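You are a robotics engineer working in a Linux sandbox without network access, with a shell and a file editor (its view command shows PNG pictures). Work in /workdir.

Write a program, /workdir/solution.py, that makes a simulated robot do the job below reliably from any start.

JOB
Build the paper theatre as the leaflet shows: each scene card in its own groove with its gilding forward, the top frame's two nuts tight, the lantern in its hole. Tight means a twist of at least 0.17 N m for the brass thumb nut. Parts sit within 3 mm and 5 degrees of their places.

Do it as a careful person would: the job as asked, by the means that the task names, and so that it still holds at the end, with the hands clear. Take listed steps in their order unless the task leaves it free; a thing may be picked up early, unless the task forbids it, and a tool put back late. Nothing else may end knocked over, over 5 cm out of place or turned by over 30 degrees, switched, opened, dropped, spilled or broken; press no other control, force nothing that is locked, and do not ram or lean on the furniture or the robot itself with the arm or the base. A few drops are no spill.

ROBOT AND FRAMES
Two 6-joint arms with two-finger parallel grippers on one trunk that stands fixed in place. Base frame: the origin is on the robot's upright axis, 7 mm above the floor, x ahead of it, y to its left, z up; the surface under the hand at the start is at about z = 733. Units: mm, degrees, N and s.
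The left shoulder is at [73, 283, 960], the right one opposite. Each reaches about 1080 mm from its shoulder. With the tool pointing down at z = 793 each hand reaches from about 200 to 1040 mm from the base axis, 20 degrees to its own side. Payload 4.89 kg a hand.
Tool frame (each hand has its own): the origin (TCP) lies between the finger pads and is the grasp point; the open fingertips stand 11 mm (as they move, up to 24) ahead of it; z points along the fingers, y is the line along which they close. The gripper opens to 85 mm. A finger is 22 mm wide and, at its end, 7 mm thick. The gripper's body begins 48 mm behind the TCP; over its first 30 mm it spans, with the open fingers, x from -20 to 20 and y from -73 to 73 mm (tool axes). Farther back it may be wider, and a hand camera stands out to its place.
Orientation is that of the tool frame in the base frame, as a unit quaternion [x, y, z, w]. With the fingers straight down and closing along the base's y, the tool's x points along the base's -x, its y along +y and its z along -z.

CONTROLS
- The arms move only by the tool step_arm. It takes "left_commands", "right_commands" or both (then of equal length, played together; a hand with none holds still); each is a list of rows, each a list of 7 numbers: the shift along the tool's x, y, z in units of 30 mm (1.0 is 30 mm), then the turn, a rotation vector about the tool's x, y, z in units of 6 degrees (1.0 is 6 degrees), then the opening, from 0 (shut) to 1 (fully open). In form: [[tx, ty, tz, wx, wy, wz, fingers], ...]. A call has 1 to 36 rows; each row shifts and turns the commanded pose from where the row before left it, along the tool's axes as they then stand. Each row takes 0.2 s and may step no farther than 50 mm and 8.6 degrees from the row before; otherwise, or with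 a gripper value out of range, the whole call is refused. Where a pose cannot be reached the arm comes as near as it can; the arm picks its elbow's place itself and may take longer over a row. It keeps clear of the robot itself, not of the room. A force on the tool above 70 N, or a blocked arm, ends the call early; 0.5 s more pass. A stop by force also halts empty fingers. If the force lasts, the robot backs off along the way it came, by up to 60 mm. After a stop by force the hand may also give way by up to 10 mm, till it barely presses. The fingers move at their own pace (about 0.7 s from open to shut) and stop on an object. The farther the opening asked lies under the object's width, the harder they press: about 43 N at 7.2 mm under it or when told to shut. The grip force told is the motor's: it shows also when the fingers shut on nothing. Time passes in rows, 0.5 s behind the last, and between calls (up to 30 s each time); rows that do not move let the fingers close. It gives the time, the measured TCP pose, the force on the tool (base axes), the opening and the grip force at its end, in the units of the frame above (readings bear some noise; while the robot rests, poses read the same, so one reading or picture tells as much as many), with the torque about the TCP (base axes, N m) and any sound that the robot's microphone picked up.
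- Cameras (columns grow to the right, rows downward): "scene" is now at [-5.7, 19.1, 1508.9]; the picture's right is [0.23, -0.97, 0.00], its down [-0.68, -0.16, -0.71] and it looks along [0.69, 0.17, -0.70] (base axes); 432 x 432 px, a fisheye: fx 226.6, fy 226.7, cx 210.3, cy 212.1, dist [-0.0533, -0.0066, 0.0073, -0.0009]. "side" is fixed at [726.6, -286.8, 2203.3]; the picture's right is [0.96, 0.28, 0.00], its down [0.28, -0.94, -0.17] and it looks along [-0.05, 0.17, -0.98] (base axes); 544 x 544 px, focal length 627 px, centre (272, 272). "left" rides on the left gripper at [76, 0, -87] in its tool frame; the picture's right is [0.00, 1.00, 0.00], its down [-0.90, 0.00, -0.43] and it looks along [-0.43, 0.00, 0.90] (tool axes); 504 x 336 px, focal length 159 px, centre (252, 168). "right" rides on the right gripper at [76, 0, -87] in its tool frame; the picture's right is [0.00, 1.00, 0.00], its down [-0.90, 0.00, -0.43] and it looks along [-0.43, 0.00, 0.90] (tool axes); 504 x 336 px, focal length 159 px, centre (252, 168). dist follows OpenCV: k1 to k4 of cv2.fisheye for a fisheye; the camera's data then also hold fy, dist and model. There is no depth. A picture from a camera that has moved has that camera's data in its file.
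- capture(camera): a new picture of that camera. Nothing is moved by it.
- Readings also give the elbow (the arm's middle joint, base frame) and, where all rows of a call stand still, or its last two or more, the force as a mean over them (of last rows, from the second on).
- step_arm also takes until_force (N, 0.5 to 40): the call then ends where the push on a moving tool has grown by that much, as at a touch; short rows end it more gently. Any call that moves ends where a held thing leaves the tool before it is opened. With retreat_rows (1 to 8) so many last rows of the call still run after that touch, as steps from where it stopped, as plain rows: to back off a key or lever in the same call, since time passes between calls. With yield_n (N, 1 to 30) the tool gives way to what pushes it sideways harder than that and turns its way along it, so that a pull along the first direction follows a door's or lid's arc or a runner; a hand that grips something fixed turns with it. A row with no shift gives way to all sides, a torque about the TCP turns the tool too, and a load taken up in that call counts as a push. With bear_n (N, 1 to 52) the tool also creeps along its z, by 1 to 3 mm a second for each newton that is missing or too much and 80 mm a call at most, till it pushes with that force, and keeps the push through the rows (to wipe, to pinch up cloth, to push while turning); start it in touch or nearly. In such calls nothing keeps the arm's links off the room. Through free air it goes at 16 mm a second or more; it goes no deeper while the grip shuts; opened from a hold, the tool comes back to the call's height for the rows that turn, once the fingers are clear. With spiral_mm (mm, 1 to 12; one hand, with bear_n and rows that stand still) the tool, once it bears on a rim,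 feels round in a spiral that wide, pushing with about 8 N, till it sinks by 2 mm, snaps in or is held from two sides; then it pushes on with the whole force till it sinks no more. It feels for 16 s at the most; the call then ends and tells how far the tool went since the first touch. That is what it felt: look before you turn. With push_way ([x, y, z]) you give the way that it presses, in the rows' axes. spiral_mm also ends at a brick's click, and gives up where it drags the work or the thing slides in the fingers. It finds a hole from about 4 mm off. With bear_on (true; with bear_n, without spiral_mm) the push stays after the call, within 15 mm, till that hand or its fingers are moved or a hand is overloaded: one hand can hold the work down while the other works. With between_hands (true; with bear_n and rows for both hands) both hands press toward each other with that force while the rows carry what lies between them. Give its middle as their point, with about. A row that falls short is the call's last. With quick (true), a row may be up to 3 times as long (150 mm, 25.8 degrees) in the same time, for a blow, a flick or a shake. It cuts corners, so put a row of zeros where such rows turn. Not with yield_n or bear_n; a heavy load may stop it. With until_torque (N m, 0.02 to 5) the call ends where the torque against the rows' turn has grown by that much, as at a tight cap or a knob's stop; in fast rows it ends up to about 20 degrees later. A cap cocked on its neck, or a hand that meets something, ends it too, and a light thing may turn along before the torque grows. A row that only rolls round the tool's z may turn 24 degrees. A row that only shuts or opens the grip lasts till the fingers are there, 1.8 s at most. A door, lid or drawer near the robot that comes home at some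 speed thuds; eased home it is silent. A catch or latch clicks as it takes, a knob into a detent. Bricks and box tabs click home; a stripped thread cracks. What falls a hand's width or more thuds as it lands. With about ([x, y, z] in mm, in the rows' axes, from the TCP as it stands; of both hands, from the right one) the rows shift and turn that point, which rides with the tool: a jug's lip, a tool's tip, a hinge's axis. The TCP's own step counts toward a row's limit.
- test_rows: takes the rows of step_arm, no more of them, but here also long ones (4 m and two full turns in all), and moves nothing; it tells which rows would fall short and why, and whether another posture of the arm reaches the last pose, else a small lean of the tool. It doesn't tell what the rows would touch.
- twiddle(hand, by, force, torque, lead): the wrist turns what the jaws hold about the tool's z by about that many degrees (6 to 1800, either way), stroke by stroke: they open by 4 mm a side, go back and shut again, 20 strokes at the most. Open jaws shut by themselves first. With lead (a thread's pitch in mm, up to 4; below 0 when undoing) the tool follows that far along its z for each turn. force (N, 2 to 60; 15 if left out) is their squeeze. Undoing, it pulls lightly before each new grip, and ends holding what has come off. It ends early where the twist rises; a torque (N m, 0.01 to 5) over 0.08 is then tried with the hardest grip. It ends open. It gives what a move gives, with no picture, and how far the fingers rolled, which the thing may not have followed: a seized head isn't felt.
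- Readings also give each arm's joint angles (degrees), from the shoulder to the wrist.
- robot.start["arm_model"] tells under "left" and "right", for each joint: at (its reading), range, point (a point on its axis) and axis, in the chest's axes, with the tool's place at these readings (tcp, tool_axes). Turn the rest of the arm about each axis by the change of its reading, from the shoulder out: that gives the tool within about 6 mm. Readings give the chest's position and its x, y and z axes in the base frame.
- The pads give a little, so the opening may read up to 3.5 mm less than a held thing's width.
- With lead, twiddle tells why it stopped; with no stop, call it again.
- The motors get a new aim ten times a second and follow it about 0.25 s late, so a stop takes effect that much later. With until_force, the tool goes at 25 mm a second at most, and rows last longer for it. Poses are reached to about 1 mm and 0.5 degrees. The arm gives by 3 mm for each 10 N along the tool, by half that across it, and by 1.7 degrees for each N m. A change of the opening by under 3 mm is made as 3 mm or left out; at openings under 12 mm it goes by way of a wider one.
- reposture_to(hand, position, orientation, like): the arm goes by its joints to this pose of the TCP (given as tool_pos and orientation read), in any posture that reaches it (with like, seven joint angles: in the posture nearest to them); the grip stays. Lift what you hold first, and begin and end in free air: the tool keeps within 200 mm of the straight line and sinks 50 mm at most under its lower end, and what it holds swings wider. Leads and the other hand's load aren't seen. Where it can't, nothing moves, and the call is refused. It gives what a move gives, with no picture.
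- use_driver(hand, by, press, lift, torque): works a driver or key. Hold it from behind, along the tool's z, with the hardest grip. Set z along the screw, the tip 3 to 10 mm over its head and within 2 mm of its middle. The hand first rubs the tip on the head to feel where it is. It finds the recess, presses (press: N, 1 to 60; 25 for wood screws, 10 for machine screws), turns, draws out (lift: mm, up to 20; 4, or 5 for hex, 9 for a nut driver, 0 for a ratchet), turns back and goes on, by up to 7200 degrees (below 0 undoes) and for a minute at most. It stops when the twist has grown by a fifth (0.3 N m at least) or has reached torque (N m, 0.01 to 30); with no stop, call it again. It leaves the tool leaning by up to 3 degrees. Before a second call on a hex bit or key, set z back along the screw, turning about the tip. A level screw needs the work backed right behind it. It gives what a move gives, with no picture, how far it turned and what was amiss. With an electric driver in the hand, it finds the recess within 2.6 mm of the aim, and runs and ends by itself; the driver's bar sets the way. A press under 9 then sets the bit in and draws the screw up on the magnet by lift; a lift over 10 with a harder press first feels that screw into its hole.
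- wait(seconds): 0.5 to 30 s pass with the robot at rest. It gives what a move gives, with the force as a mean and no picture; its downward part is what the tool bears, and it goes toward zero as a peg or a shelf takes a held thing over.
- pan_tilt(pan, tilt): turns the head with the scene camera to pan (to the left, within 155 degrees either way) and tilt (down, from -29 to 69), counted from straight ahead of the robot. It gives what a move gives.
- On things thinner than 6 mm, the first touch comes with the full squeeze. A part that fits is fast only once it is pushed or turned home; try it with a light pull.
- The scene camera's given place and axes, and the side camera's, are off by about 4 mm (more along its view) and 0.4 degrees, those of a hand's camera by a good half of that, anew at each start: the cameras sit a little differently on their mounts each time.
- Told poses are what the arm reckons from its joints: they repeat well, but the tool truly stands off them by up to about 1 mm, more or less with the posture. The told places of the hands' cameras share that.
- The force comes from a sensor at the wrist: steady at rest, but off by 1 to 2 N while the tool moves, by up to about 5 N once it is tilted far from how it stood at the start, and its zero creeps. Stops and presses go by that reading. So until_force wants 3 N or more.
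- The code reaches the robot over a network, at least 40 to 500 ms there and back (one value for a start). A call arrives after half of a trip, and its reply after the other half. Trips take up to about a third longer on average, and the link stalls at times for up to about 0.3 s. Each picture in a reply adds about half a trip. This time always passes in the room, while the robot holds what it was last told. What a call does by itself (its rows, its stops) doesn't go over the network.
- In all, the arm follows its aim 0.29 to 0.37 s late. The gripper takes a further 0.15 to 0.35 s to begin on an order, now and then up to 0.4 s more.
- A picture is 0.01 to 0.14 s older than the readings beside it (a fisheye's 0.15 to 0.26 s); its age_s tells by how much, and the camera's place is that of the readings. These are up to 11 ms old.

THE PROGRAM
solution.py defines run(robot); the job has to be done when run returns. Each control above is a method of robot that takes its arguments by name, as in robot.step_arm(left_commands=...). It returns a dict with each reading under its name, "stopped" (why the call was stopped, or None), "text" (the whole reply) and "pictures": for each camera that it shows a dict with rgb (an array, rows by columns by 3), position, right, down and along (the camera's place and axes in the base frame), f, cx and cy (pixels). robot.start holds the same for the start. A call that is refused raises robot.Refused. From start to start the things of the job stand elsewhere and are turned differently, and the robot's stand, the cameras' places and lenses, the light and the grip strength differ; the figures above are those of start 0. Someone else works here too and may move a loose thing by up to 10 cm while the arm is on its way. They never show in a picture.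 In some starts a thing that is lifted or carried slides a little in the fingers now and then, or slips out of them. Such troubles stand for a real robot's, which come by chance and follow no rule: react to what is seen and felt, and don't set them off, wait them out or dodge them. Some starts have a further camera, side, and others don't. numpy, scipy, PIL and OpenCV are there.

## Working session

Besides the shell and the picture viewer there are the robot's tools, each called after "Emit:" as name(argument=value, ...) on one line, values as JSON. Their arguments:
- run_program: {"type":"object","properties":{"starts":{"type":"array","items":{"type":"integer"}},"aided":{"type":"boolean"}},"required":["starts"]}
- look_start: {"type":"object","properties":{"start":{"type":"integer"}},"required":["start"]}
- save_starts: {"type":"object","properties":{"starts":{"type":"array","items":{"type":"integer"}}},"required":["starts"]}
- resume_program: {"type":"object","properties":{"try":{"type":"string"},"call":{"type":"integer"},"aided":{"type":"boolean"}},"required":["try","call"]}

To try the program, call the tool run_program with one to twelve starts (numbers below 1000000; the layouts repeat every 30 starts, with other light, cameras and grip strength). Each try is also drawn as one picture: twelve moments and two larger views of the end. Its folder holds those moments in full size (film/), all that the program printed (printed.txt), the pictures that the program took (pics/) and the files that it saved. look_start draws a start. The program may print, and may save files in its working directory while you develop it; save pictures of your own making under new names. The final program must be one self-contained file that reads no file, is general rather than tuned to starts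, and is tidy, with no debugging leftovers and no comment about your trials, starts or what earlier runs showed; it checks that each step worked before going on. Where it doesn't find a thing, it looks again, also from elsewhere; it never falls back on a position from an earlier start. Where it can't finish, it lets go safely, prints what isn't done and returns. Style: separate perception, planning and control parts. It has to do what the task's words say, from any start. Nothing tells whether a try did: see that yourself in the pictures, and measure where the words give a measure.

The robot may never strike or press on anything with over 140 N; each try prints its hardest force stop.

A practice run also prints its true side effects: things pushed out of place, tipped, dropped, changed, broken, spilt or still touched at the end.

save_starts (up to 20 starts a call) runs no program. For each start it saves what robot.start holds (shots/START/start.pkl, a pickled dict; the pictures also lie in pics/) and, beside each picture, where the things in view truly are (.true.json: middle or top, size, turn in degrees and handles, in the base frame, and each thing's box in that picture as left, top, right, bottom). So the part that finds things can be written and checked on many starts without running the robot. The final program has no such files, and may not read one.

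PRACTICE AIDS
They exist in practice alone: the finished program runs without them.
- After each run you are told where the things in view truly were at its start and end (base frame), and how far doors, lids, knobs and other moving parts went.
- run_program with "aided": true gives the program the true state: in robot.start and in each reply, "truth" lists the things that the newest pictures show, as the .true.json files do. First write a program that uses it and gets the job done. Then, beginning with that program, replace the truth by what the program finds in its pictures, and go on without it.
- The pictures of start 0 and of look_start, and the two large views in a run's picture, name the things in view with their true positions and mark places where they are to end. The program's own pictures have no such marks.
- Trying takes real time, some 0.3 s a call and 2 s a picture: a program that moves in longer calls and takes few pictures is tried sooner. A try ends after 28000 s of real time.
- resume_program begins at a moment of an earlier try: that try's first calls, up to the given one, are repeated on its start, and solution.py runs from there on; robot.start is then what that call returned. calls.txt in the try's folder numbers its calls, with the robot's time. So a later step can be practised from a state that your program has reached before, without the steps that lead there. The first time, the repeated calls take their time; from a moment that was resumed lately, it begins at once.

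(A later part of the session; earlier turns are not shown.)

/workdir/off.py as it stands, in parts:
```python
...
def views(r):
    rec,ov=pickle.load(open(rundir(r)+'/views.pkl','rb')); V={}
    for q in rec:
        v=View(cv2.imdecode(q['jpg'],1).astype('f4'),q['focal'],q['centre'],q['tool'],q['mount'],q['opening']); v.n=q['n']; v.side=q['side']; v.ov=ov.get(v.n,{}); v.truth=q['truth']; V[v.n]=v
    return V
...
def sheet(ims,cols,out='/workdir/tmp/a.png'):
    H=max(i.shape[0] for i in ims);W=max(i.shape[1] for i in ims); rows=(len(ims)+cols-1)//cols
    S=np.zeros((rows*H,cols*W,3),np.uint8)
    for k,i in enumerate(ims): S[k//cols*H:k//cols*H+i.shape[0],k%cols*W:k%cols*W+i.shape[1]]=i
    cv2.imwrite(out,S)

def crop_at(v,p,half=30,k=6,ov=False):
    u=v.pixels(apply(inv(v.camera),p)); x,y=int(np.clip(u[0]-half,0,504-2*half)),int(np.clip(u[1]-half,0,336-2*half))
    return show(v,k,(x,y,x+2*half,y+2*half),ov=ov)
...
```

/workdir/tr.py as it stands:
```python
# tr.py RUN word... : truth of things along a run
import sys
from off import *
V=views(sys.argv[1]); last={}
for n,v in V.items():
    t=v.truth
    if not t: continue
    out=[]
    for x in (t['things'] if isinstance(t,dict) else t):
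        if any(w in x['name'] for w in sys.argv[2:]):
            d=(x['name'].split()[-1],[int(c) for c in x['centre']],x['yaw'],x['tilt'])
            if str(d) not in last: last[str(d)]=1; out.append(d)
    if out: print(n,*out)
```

```bash
cd /workdir; python3 sm.py 020; python3 tr.py 020_start10 wall fence; awk '/STATE/,0' runs/020_start10/log.txt | grep -v "   fit Group" | cut -c1-200 | head -30
```

```text
020_start10 [wall 1@23 p2 h1 EVENT#33] | wall -1@59 ["TROUBLE ('the wall was not found',) ['g:1517', 'fit_wall:1367', 'fit:1341', 'locate:1200']"] cpu 21.64
020_start11  | wall -1@47 ["TROUBLE ('the wall is not in its place',) ['g:1517', 'fit_wall:1367', 'fit:1361', 'check_seated:1334']"] cpu 16.5
020_start7 [wall -1@48 p1 h2 ] [lantern@408 p1 h1 unseated] | lantern@408 [] cpu 25.75
020_start9 [card hill@102 p1 h2 ] [lantern@451 p1 h1 unseated unseated] | lantern@451 [] cpu 26.51
3 ('wall', [730, 274, 783], -179.0, 0) ('wall', [698, -197, 783], -179.0, 0) ('card', [681, 273, 778], -89.0, 1)
37 ('wall', [707, 307, 787], -179.0, 31) ('card', [680, 279, 778], -89.0, 4)
44 ('wall', [710, 84, 935], -89.0, 0)
46 ('wall', [712, 107, 810], -89.0, 0)
59 ('wall', [711, 108, 788], -89.0, 0)
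STATE 23 ('fit_wall', 1)
PLAN wall [ 37.96 235.36  82.93  -0.01  -0.17   0.06] left grasp [-0.   28.    4.63] pick -88.95 put -0.0 lean 0.0 3.25
#24 t=49.2 left step_arm n=5  p=[743.3 272.7 896.4] w=34.4 F=[ 0.3 -0.3 -0.2] M=[ 0.03  0.05 -0.01]  
#25 t=53.1 left step_arm n=16  p=[729.9 302.7 880. ] w=34.4 F=[ 0.1 -0.5  0.1] M=[0.06 0.01 0.  ]  
   fit Wall views=[26] x=[-0.52 -0.63 -0.11 -0.13  0.04 -0.06] sd=[0.12 0.35 0.5  0.27 0.31 0.19] sup=0.96 n=116
#27 t=54.4 left step_arm n=2  p=[729.6 300.7 863.8] w=34.4 F=[ 0.1 -0.2  0.3] M=[0.01 0.01 0.02]  
#28 t=55.9 left step_arm n=4  p=[728.4 301.7 862.9] w=34.4 F=[ 0.2 -0.1  0.6] M=[ 0.01  0.03 -0.01]  
#29 t=57.5 left step_arm n=4  p=[729.6 301.  863.4] w=34.4 F=[ 0.3 -0.5  0.2] M=[0.07 0.06 0.  ]  
#30 t=60.6 left step_arm n=12 {'until_force': 5} p=[730.2 300.8 836. ] w=34.4 F=[ 0.6 -0.1 -0.1] M=[0.01 0.08 0.  ]  
#31 t=62.9 left step_arm n=5  p=[730.2 300.8 836. ] w=14.0 F=[-0.4 -0.1  0.8] M=[0.12 0.04 0.02]  
#32 t=65.1 left step_arm n=7  p=[729.9 300.8 865.6] w=14.0 F=[ 0.  -0.2 -1. ] M=[ 0.05  0.01 -0.02]  
#33 t=66.8 left step_arm n=19  p=[728.4 295.5 988.2] w=0.0 F=[ 0.1 -0.3 -0.5] M=[0.02 0.02 0.  ] stopped in row 6 (left hand): the held thing left the tool 
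SLIPPED ('a part slipped out of the left hand',) ['line_up:1252', 'travel:1135', 'move:1057', 'play:1046']
PLAN wall [  -2.31 -235.13   82.16   -0.18   -0.57   -0.01] right grasp [-0.   28.    4.63] pick -89.03 put -0.0 lean 0.0 3.19
#34 t=69.4 right step_arm n=5  p=[ 430.3 -520.4 1046.6] w=34.0 F=[ 0.5  0.6 -0.3] M=[-0.07  0.05  0.01]  
#35 t=72.9 left step_arm n=14  p=[ 429.6  519.3 1047.1] w=0.0 F=[ 0.4 -0.5 -0.1] M=[ 0.06  0.05 -0.02]  
#36 t=76.8 right step_arm n=16  p=[ 697.9 -169.   879.9] w=34.0 F=[0.2 0.4 0.7] M=[-0.05  0.03  0.01]  
   fit Wall views=[37] x=[-0.17 -0.26  0.11 -0.08  0.62  0.07] sd=[0.12 0.35 0.51 0.27 0.33 0.18] sup=0.91 n=110
#38 t=78.1 right step_arm n=2  p=[ 697.4 -169.8  862.3] w=34.0 F=[ 0.4  0.2 -0.2] M=[-0.03  0.05  0.  ]  
#39 t=79.6 right step_arm n=4  p=[ 697.5 -169.7  862.4] w=34.0 F=[0.1 0.1 0.8] M=[-0.01  0.    0.  ]  
#40 t=82.8 right step_arm n=12 {'until_force': 5} p=[ 697.5 -169.9  835. ] w=34.0 F=[0.5 0.4 1.2] M=[-0.05  0.06  0.01]  
#41 t=85.1 right step_arm n=5  p=[ 697.5 -169.9  835. ] w=14.0 F=[0.3 0.7 1.7] M=[-0.02  0.1   0.01]  
#42 t=87.0 right step_arm n=6  p=[ 697.4 -169.9  865.2] w=14.0 F=[ 0.3  0.3 -0.7] M=[-0.01  0.02  0.  ]  
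#43 t=91.5 right step_arm n=19  p=[683.7  83.  987.1] w=14.0 F=[ 0.8 -0.2 -0.9] M=[0.03 0.11 0.  ]  
   fit Wall views=[44] x=[ 0.19  0.   -0.22 -0.   -0.35  0.  ] sd=[0.57 0.   0.91 0.   0.48 0.  ] sup=0.83 n=53
   fit Wall views=[44] x=[ 0.09  0.11 -0.09  0.02 -0.35  0.05] sd=[0.4  0.16 0.64 0.2  0.3  0.26] sup=0.89 n=57
   fit Wall views=[44] x=[ 0.17  0.   -0.21 -0.   -0.34  0.  ] sd=[0.57 0.   0.91 0.   0.48 0.  ] sup=0.83 n=53
   fit Wall views=[44] x=[ 0.09  0.11 -0.08  0.02 -0.35  0.05] sd=[0.4  0.16 0.64 0.2  0.3  0.26] sup=0.88 n=56
INHAND Wall 44 [ 0.02 -0.35  0.05] TRUE wall off [ 0.89  0.78 -1.01] tilt 0 est [-0.17  0.07 -0.26]
#45 t=95.1 right step_arm n=13  p=[684.6 106.5 861. ] w=14.0 F=[ 0.8  0.8 -0.4] M=[-0.11  0.13  0.02]  
```

```bash
cd /workdir && python3 tr.py 020_start11 wall; awk '/STATE.*-1/,0' runs/020_start11/log.txt | grep -v "   fit Group" | cut -c1-220 | head -60
```

```text
3 ('wall', [811, 52, 803], 174.0, 0) ('wall', [721, -411, 803], 174.0, 0)
32 ('wall', [767, -135, 955], -96.0, 0)
34 ('wall', [772, -112, 829], -96.0, 0)
47 ('wall', [771, -111, 808], -96.0, 0)
60 ('wall', [757, -224, 954], 84.0, 0)
62 ('wall', [758, -248, 828], 84.0, 0)
76 ('wall', [760, -248, 812], 84.0, 4)
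STATE 47 ('fit_wall', -1)
PLAN wall [  -0.99 -234.92   82.74   -0.01   -0.81    0.1 ] right grasp [ -0.   -28.     4.63] pick 84.02 put -0.0 lean 0.0 3.25
#48 t=105.0 right step_arm n=5  p=[ 430.7 -521.4 1065.9] w=34.1 F=[ 0.4  0.2 -0.6] M=[-0.02  0.05 -0.01]  
#49 t=110.2 left step_arm n=22  p=[ 431.2  519.9 1065.7] w=24.4 F=[ 0.7 -0.2 -0.3] M=[0.03 0.1  0.  ]  
#50 t=114.3 right step_arm n=16  p=[ 718.6 -440.1  899.1] w=34.1 F=[0.2 0.  0. ] M=[ 0.01  0.05 -0.02]  
   fit Wall views=[51] x=[-0.37  1.24  0.3   0.03  0.83 -0.03] sd=[0.13 0.37 0.53 0.27 0.31 0.18] sup=0.83 n=100
#52 t=116.0 right step_arm n=2  p=[ 719.3 -438.3  883.1] w=34.1 F=[ 0.  -0.3  0. ] M=[0.03 0.01 0.  ]  
#53 t=117.7 right step_arm n=4  p=[ 718.2 -438.2  881.8] w=34.1 F=[ 0.2 -0.2 -0.1] M=[0.01 0.03 0.  ]  
#54 t=119.3 right step_arm n=4  p=[ 718.8 -438.8  882.8] w=34.1 F=[ 0.1  0.1 -0.1] M=[-0.02  0.02  0.01]  
#55 t=121.0 right step_arm n=4  p=[ 719. -438.  883.] w=34.1 F=[-0.1 -0.1  0. ] M=[ 0.01 -0.01  0.  ]  
#56 t=124.3 right step_arm n=12 {'until_force': 5} p=[ 718.8 -438.2  853.9] w=34.1 F=[-0.1  0.2 -0.2] M=[-0.04  0.02  0.  ]  
#57 t=126.8 right step_arm n=5  p=[ 718.8 -438.2  854. ] w=14.0 F=[ 0.2  0.1 -0.4] M=[-0.03  0.07  0.  ]  
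#58 t=129.1 right step_arm n=7  p=[ 718.4 -438.5  884. ] w=14.0 F=[ 0.2 -0.2 -1.7] M=[-0.01  0.06 -0.01]  
#59 t=133.8 right step_arm n=19  p=[ 730.9 -220.8 1006. ] w=14.0 F=[ 0.  -0.4 -1.2] M=[ 0.06  0.02 -0.01]  
   fit Wall views=[60] x=[ 0.79 -0.   -0.47  0.   -0.39 -0.  ] sd=[0.56 0.   0.89 0.   0.52 0.  ] sup=0.77 n=49
   fit Wall views=[60] x=[ 0.81 -0.09 -0.57  0.2  -0.69 -0.05] sd=[0.42 0.16 0.65 0.18 0.35 0.26] sup=0.89 n=57
   fit Wall views=[60] x=[ 0.79 -0.   -0.47  0.   -0.39 -0.  ] sd=[0.56 0.   0.89 0.   0.52 0.  ] sup=0.77 n=49
   fit Wall views=[60] x=[ 0.82 -0.09 -0.57  0.2  -0.69 -0.05] sd=[0.42 0.16 0.65 0.18 0.35 0.26] sup=0.88 n=56
INHAND Wall 60 [ 0.2  -0.69 -0.05] TRUE wall off [ 1.07 -0.59 -0.23] tilt 0 est [ 0.3  -0.21 -0.9 ]
#61 t=137.7 right step_arm n=13  p=[ 731.7 -245.3  879.2] w=14.0 F=[-0.1  0.  -1. ] M=[0.01 0.02 0.  ]  
   fit Wall views=[62] x=[ 1.09  0.   -0.41 -0.    1.5   0.  ] sd=[0.57 0.   0.98 0.   0.66 0.  ] sup=0.74 n=49
   fit Wall views=[62] x=[ 1.16 -0.01 -0.06 -0.06  1.85  0.03] sd=[0.43 0.16 0.73 0.19 0.36 0.25] sup=0.76 n=50
   fit Wall views=[62] x=[ 0.99  0.    0.05 -0.    1.82  0.  ] sd=[0.55 0.   0.93 0.   0.55 0.  ] sup=0.77 n=51
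   fit Wall views=[62] x=[ 1.16 -0.01 -0.05 -0.06  1.85  0.03] sd=[0.43 0.16 0.73 0.19 0.36 0.25] sup=0.76 n=50
INHAND Wall 62 [-0.06  1.85  0.03] TRUE wall off [ 0.93 -0.09 -1.02] tilt 0 est [2.57 0.02 0.81]
LINEUP [ 730.66 -245.09  859.61]
#63 t=139.9 right step_arm n=4  p=[ 730.5 -244.9  875.9] w=14.0 F=[ 0.2  0.3 -0.8] M=[-0.03  0.07  0.01]  
#64 t=141.5 right step_arm n=4  p=[ 730.8 -244.9  875.4] w=14.0 F=[-0.1  0.6 -1.4] M=[-0.08  0.01  0.  ]  
#65 t=143.2 right step_arm n=4  p=[ 731.  -244.9  875.2] w=14.0 F=[ 0.2  0.2 -1. ] M=[-0.03  0.07  0.  ]  
#66 t=144.9 right step_arm n=4  p=[ 731.1 -244.8  875.9] w=14.0 F=[ 0.   0.3 -1.3] M=[-0.04  0.04  0.  ]  
#67 t=146.5 right step_arm n=4  p=[ 729.7 -245.7  875. ] w=14.0 F=[ 0.   0.4 -1.1] M=[-0.04  0.03  0.  ]  
#68 t=148.2 right step_arm n=4  p=[ 731.1 -244.9  876.2] w=14.0 F=[ 0.   0.2 -1.3] M=[-0.02  0.04  0.01]  
#69 t=152.2 right step_arm n=15 {'until_force': 4} p=[ 731.2 -245.3  863. ] w=14.0 F=[-0.1  0.5 -0.7] M=[-0.06  0.01  0.01] stopped in row 15 (right hand): TOUCH 
#70 t=154.1 right step_arm n=5 {'bear_n': 5} p=[ 731.3 -245.2  861.1] w=14.0 F=[-0.6 -0.5  3.8] M=[-0.03 -0.05 -0.02]  
#71 t=155.6 right step_arm n=7 {'until_force': 4} p=[ 731.3 -245.2  861.1] w=14.0 F=[-0.3  0.2  0.7] M=[-0.04  0.   -0.01] stopped in row 4 (right hand): TOUCH 
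#72 t=157.5 right step_arm n=5 {'bear_n': 5} p=[ 731.2 -245.2  861.1] w=14.0 F=[-1.1 -0.3  5.2] M=[-0.01  0.25 -0.01]  
#73 t=160.2 right step_arm n=5  p=[ 731.2 -245.3  861.1] w=24.4 F=[ 0.1  0.3 -0.3] M=[-0.02  0.04  0.01]  
#74 t=162.1 right step_arm n=5  p=[ 731.5 -245.2  888.6] w=24.4 F=[-0.3  0.2 -1. ] M=[-0.03 -0.03 -0.01]  
#75 t=164.2 right step_arm n=6  p=[ 789.8 -223.2  927.5] w=24.4 F=[-0.1 -0.2 -0.4] M=[ 0.04 -0.01 -0.01]  
   fit Wall views=[76] x=[ 0.6   0.06  2.07  0.04 -0.04 -0.2 ] sd=[0.2  0.17 0.76 0.34 0.33 0.19] sup=0.65 n=75
   fit Wall views=[76] x=[ 0.11 -0.2  -1.01  0.   -0.31 -0.1 ] sd=[0.19 0.19 0.71 0.32 0.32 0.18] sup=0.70 n=81
   fit Wall views=[76] x=[-1.27  0.89 -0.58 -0.13 -0.13  0.06] sd=[0.18 0.21 0.61 0.33 0.2  0.18] sup=0.62 n=85
SEATED wall [ 0.11 -0.2   4.99  0.   -0.31 -0.1 ]
#77 t=166.3 right step_arm n=4  p=[ 758.2 -248.1  957.4] w=24.4 F=[ 0.1  0.4 -0.1] M=[-0.05  0.02  0.  ]  
   fit Wall views=[78] x=[0.5  0.28 1.17 0.14 0.13 0.04] sd=[0.14 0.34 0.89 0.41 0.42 0.19] sup=0.74 n=92
   fit Wall views=[78] x=[ 0.34 -0.57  0.38  0.48  0.17  0.05] sd=[0.13 0.37 0.88 0.42 0.45 0.19] sup=0.79 n=93
   fit Wall views=[78] x=[ 0.26  0.95 -0.22 -0.29 -0.02  0.1 ] sd=[0.14 0.38 0.86 0.37 0.34 0.21] sup=0.64 n=87
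SEATED wall [ 0.34 -0.57  6.38  0.48  0.17  0.05]
#79 t=168.4 right step_arm n=4  p=[ 732.8 -195.9  925.9] w=24.4 F=[ 0.2 -0.2 -0.3] M=[ 0.04  0.05 -0.01]  
   fit Wall views=[80] x=[ 0.41  0.58  1.93  0.35  0.43 -0.45] sd=[0.36 0.44 0.93 0.41 0.38 0.37] sup=0.57 n=68
   fit Wall views=[80] x=[-0.66 -0.55 -0.68  0.38  0.42 -0.33] sd=[0.35 0.42 0.91 0.39 0.38 0.38] sup=0.63 n=72
   fit Wall views=[80] x=[-0.57  0.2  -0.64  0.02 -0.15 -0.44] sd=[0.38 0.44 0.96 0.34 0.25 0.4 ] sup=0.45 n=60
SEATED wall [-0.66 -0.55  5.32  0.38  0.42 -0.33]
TROUBLE ('the wall is not in its place',) ['g:1517', 'fit_wall:1367', 'fit:1361', 'check_seated:1334']
#81 t=172.6 right step_arm n=14  p=[ 428.6 -518.  1068.3] w=24.4 F=[ 0.3  0.2 -0.6] M=[-0.01  0.07  0.  ]  
cpu 16.5
```

```bash
cd /workdir && python3 - <<'EOF'
from off import *
V=views('020_start10')
for n,v in V.items():
    if n>58: print(n,v.side,v.tool[:3,3].round())
t=V[max(V)].truth
for v in V.values():
    t=v.truth; t=t['things'] if isinstance(t,dict) else t
    w=[x for x in t if 'wall' in x['name'] and x['tilt']>10]
    if w: print(w[0]); break
EOF
sed -n 30,36p runs/020_start10/calls.txt | cut -c1-300; grep -h "left the tool" runs/*/log.txt | cut -c1-220
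```

```text
59 right [742.  80. 906.]
62 right [694. -32. 936.]
64 right [732.  -1. 906.]
68 left [636.  36. 937.]
70 left [676.  68. 906.]
73 left [827.  39. 937.]
75 left [866.  71. 907.]
79 right [ 640. -202.  937.]
81 right [ 681. -173.  906.]
84 right [ 830. -201.  937.]
86 right [ 870. -170.  907.]
90 left [632. 277. 936.]
92 left [672. 308. 906.]
95 left [823. 279. 937.]
97 left [862. 310. 906.]
101 right [ 644. -422.  937.]
103 right [ 683. -393.  907.]
106 right [ 834. -420.  937.]
108 right [ 874. -389.  906.]
112 left [629. 497. 936.]
114 left [668. 528. 907.]
117 left [819. 500. 936.]
119 left [859. 530. 907.]
{'name': 'grooved wall', 'centre': [707.0, 307.0, 787.0], 'size': [14.0, 124.0, 96.0], 'yaw': -179.0, 'tilt': 31, 'foot_top_z': [743.0, 832.0]}
30 60.6 s step_arm
31 62.9 s step_arm
32 65.1 s step_arm
33 66.8 s step_arm
34 69.4 s step_arm
35 72.9 s step_arm
36 76.8 s step_arm
#121 t=250.8 left step_arm n=6  p=[572.7 211.5 877.8] w=0.0 F=[ 0.3 -0.1 -0.5] M=[0.   0.04 0.  ] stopped in row 6 (left hand): the held thing left the tool 
#420 t=879.5 left step_arm n=7  p=[606.2 461.8 798.9] w=0.0 F=[0.4 0.1 0. ] M=[-0.01  0.08 -0.02] stopped in row 7 (left hand): the held thing left the tool 
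#79 t=182.8 right step_arm n=7  p=[ 536.1 -447.3  880.6] w=0.0 F=[-0.2  0.3 -0.6] M=[-0.03 -0.01 -0.01] stopped in row 6 (right hand): the held thing left the tool 
#93 t=213.4 right step_arm n=7  p=[ 533.8 -446.6  880.6] w=0.0 F=[0.  0.  0.2] M=[-0.01  0.02  0.03] stopped in row 6 (right hand): the held thing left the tool 
#33 t=66.8 left step_arm n=19  p=[728.4 295.5 988.2] w=0.0 F=[ 0.1 -0.3 -0.5] M=[0.02 0.02 0.  ] stopped in row 6 (left hand): the held thing left the tool 
```

View /workdir/runs/020_start10/film.png

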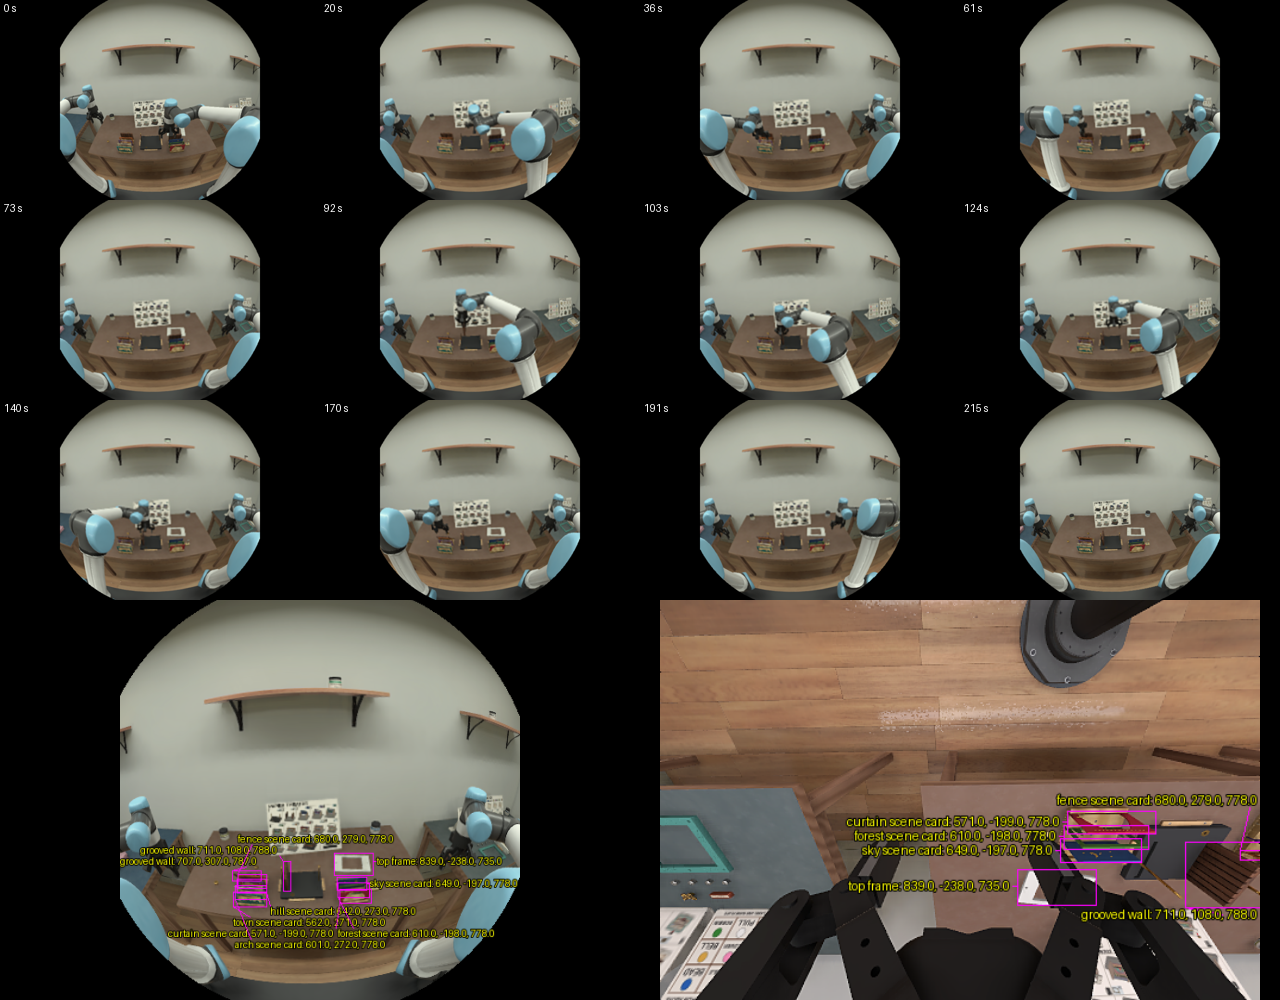

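```bash
cd /workdir && python3 - <<'EOF'
from off import *
V=views('020_start10')
sheet([crop_at(V[n],(707,300,787),70,4) for n in (20,90,92,95,114,75) if n in V],3)
print(list(V))
EOF
```

```text
[3, 6, 8, 10, 12, 14, 17, 19, 21, 23, 26, 37, 44, 46, 59, 62, 64, 68, 70, 73, 75, 79, 81, 84, 86, 90, 92, 95, 97, 101, 103, 106, 108, 112, 114, 117, 119]
```

View /workdir/tmp/a.png

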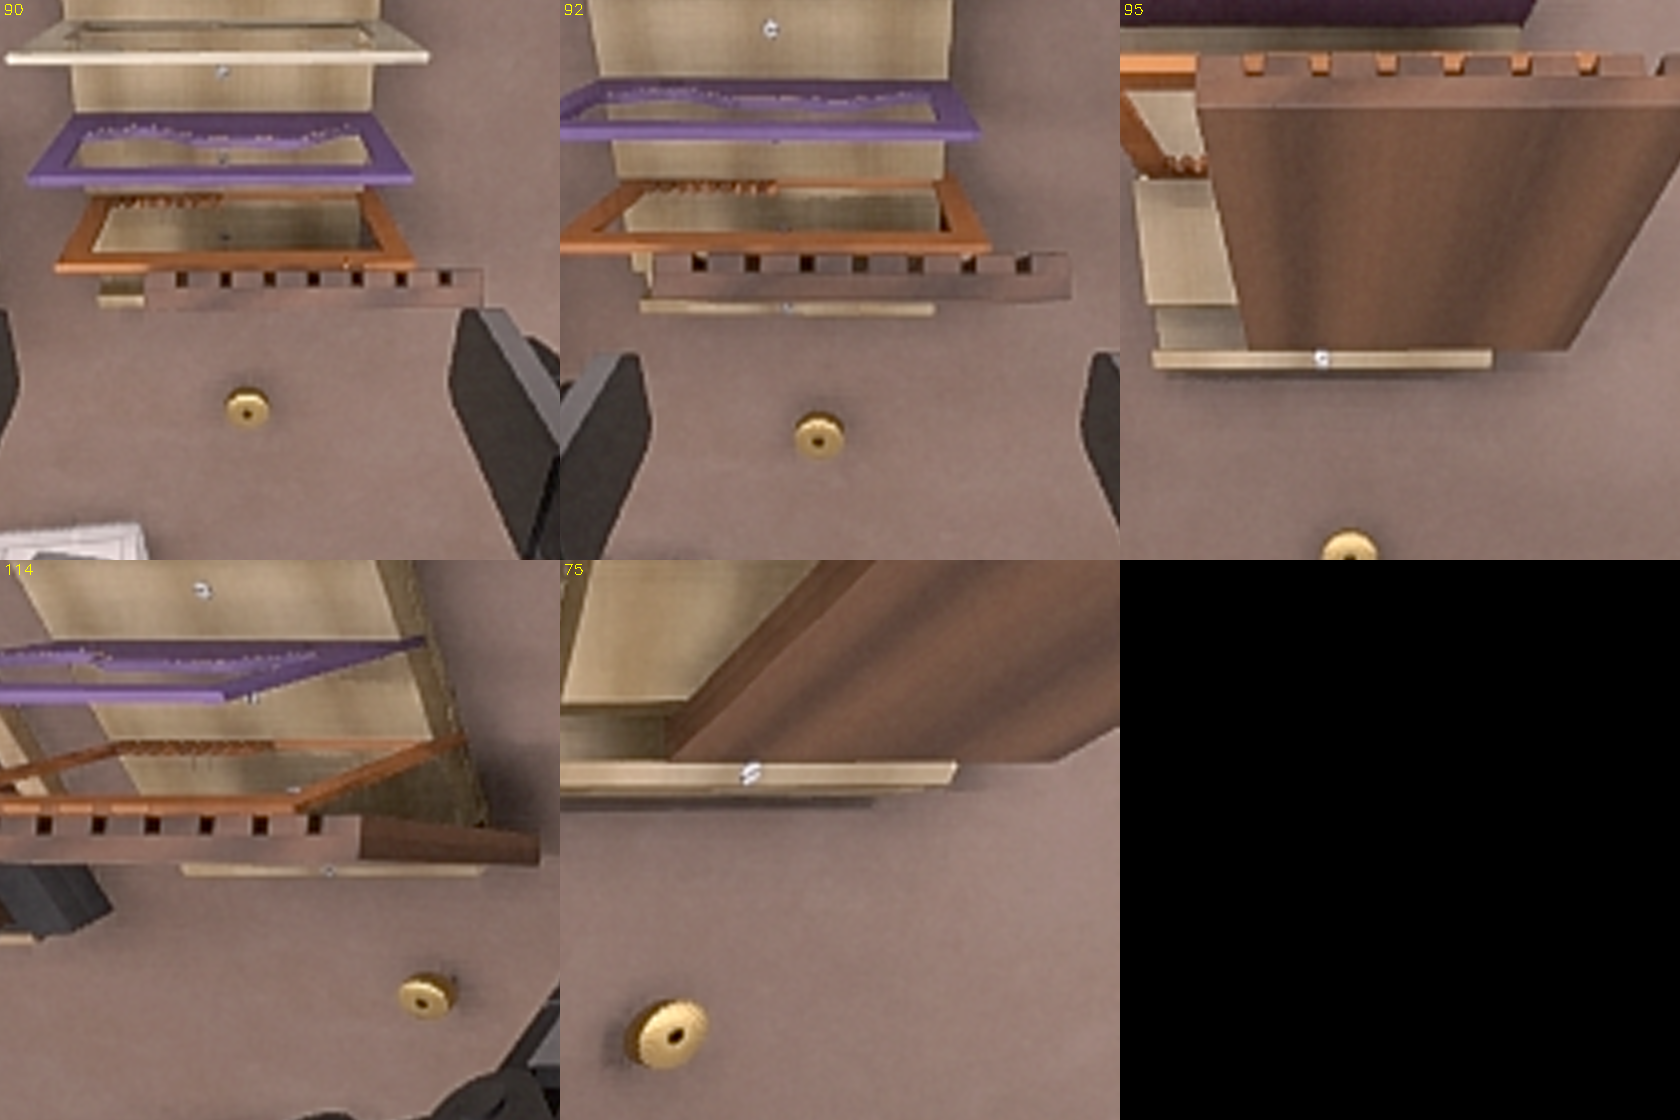

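```bash
cd /workdir && for r in 7 9; do grep -B1 "SEATED lantern" runs/020_start$r/log.txt | cut -c1-170; done; grep -h "INHAND" runs/020_start{7,9}/log.txt | cut -c1-150
python3 - <<'EOF'
from off import *
ims=[]
for r in (7,9):
    V=views(f'020_start{r}'); ns=sorted(V)[-3:]
    for n in ns:
        v=V[n]; t=v.truth; t=t['things'] if isinstance(t,dict) else t
        c=[x for x in t if 'lantern' in x['name']][0]['centre']; ims.append(crop_at(v,c,30,7,ov=True))
sheet(ims,3)
EOF
```

```text
   fit Lantern views=[433] x=[ 0.25  0.24  0.43 -0.19 -0.02 -0.  ] sd=[0.34 0.43 1.4  0.46 0.46 0.7 ] sup=0.55 n=17
SEATED lantern None
--
   fit Lantern views=[435] x=[ 0.15 -0.03  0.32 -0.07  0.15  0.  ] sd=[0.33 0.55 1.35 0.47 0.43 0.7 ] sup=0.60 n=27
SEATED lantern [ 0.15 -0.03  0.32 -0.07  0.15  0.  ]
   fit Lantern views=[477] x=[ 0.22  0.42  0.54 -0.12 -0.09 -0.  ] sd=[0.34 0.42 1.39 0.48 0.47 0.7 ] sup=0.53 n=16
SEATED lantern None
--
   fit Lantern views=[479] x=[ 0.19  0.26  0.59 -0.07 -0.04 -0.  ] sd=[0.35 0.53 1.36 0.47 0.44 0.7 ] sup=0.51 n=22
SEATED lantern None
--
   fit Lantern views=[481] x=[-0.04 -0.07  0.07 -0.03  0.08  0.  ] sd=[0.38 0.71 1.25 0.49 0.45 0.7 ] sup=0.77 n=20
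SEATED lantern [-0.04 -0.07  0.07 -0.03  0.08  0.  ]
INHAND Wall 33 [ 0.17 -0.08  0.08] TRUE wall off [ 0.48  0.23 -0.75] tilt 1 est [ 0.01 -0.04  0.47]
INHAND Wall 35 [0.12 0.01 0.04] TRUE wall off [ 0.43 -0.46 -0.49] tilt 0 est [0.22 0.03 0.3 ]
INHAND Wall 57 [-0.02  0.17 -0.02] TRUE wall off [ 0.44  0.03 -1.26] tilt 0 est [ 0.57 -0.05 -0.43]
INHAND Wall 59 [ 0.02  0.15 -0.02] TRUE wall off [ 0.41  0.65 -1.63] tilt 0 est [ 0.68 -0.09 -0.67]
INHAND Wall 69 [ 0.07  0.1  -0.03] TRUE wall off [ 0.97  0.38 -1.7 ] tilt 0 est [ 0.55 -0.12 -0.52]
INHAND Wall 71 [-0.02  0.21  0.01] TRUE wall off [ 0.23 -0.05 -1.7 ] tilt 0 est [ 0.71 -0.1  -0.52]
INHAND Card 93 [ 0.   -0.21  0.02] TRUE card off [-0.1  -0.68 -0.81] tilt 0 est [-0.05 -0.02 -0.98]
INHAND Card 119 [-0.   -0.31  0.02] TRUE card off [-0.39 -0.19  0.33] tilt 0 est [-0.21 -0.03 -1.18]
INHAND Card 145 [-0.01 -0.35  0.03] TRUE card off [ 0.05 -0.06 -0.64] tilt 0 est [-0.29 -0.01 -1.48]
INHAND Card 172 [-0.06 -0.39  0.04] TRUE card off [ 0.2   0.14 -1.07] tilt 0 est [-0.2  -0.01 -0.82]
INHAND Card 198 [ 0.1  -0.38  0.  ] TRUE card off [ 0.09  0.39 -0.11] tilt 0 est [-0.04 -0.1  -0.79]
INHAND Card 224 [-0.11 -0.35  0.11] TRUE card off [-0.35 -0.19 -1.18] tilt 0 est [-0.22  0.01 -1.36]
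INHAND Card 251 [ 0.06 -0.06 -0.01] TRUE card off [-0.48 -0.14 -0.13] tilt 0 est [-0.03 -0.03 -1.67]
INHAND Frame 285 [ 0.38 -0.34 -0.11] TRUE frame off [ 0.53 -0.57 -0.89] tilt 0 est [ 0.23 -0.14  0.15]
INHAND Frame 287 [ 0.33 -0.36 -0.11] TRUE frame off [ 0.25 -0.97 -1.1 ] tilt 1 est [ 0.2  -0.16  0.02]
INHAND Nut 310 [-0.   -0.04 -0.  ] TRUE nut off [-0.16 -0.3  -0.59] tilt 0 est [ 0.12  0.   -0.35]
INHAND Nut 312 [ 0.01 -0.01 -0.  ] TRUE nut off [-0.11  0.3  -0.29] tilt 0 est [ 0.07  0.02 -0.46]
INHAND Nut 335 [-0.02 -0.02  0.  ] TRUE nut off [-0.06  0.01 -0.12] tilt 0 est [ 0.08 -0.08 -0.39]
INHAND Nut 337 [ 0.   -0.02  0.  ] TRUE nut off [-0.66  0.53 -0.22] tilt 0 est [ 0.07 -0.01 -0.36]
INHAND Lantern 418 [-0.6  -0.74  0.  ] TRUE lantern off [ 0.26  0.51 -0.27] tilt 1 est [-0.35  0.3  -0.13]
INHAND Lantern 420 [-0.54 -1.15  0.  ] TRUE lantern off [ 0.15  0.62 -0.51] tilt 0 est [-0.53  0.24 -0.13]
INHAND Wall 35 [-0.12  0.33  0.05] TRUE wall off [ 0.77  0.77 -1.15] tilt 0 est [ 0.14  0.14 -0.12]
INHAND Wall 37 [-0.05  0.27  0.07] TRUE wall off [ 0.91  0.33 -1.35] tilt 0 est [-0.02  0.09 -0.01]
INHAND Wall 60 [ 0.1   0.09 -0.02] TRUE wall off [ 0.6  -0.36 -0.66] tilt 0 est [ 0.11 -0.13  0.27]
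INHAND Wall 62 [ 0.19  0.27 -0.03] TRUE wall off [ 0.1  -0.06 -0.05] tilt 1 est [ 0.44 -0.23  0.06]
INHAND Card 85 [ 0.11 -0.19  0.12] TRUE card off [-0.88 -0.27  0.06] tilt 0 est [-0.19 -0.1  -0.54]
INHAND Card 111 [-0.03  0.05 -0.02] TRUE card off [-0.64 -0.4  -0.14] tilt 0 est [ 0.04  0.15 -0.31]
INHAND Card 119 [-0.07  2.38 -0.01] TRUE card off [1.43 0.29 2.39] tilt 2 est [1.69 0.13 0.62]
INHAND Card 151 [0.17 0.08 0.15] TRUE card off [ 0.06 -0.57 -0.81] tilt 0 est [ 0.16 -0.11 -0.19]
INHAND Card 177 [-0.12 -0.15 -0.02] TRUE card off [0.42 0.11 0.11] tilt 0 est [-0.19  0.18 -0.43]
INHAND Card 207 [ 0.49 -0.28  0.15] TRUE card off [-0.13 -0.08 -0.4 ] tilt 0 est [-0.14 -0.38 -1.22]
INHAND Card 233 [-0.09 -0.25  0.05] TRUE card off [-0.15 -0.42  0.39] tilt 0 est [-0.04  0.16 -0.14]
INHAND Card 262 [0.07 2.12 0.09] TRUE card off [0.96 0.13 3.9 ] tilt 2 est [ 1.72 -0.05  1.05]
INHAND Frame 294 [ 0.56 -0.04 -0.11] TRUE frame off [ 0.12 -0.3  -0.82] tilt 0 est [ 0.31 -0.09 -0.32]
INHAND Frame 296 [ 0.39  0.03 -0.05] TRUE frame off [ 0.27 -0.12 -0.76] tilt 0 est [ 0.28 -0.25 -0.32]
INHAND Nut 324 [ 0.02 -0.06  0.  ] TRUE nut off [-0.48  0.37 -0.16] tilt 2 est [ 0.13  0.09 -0.78]
INHAND Nut 326 [ 0.   -0.05  0.  ] TRUE nut off [-0.64 -0.31  0.64] tilt 2 est [ 0.11  0.01 -0.87]
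INHAND Nut 353 [0.02 0.   0.  ] TRUE nut off [-0.29 -0.11 -0.19] tilt 0 est [ 0.05  0.11 -1.1 ]
INHAND Nut 355 [-0.01 -0.03 -0.  ] TRUE nut off [-0.44  0.31 -0.19] tilt 0 est [ 0.07 -0.   -1.01]
INHAND Lantern 462 [ 0.7  -0.09 -0.  ] TRUE lantern off [-0.2  -0.31  0.65] tilt 1 est [-0.02 -0.31 -0.17]
INHAND Lantern 464 [ 0.64 -0.64 -0.  ] TRUE lantern off [ 0.04 -0.82 -0.14] tilt 1 est [-0.27 -0.26 -0.23]
```

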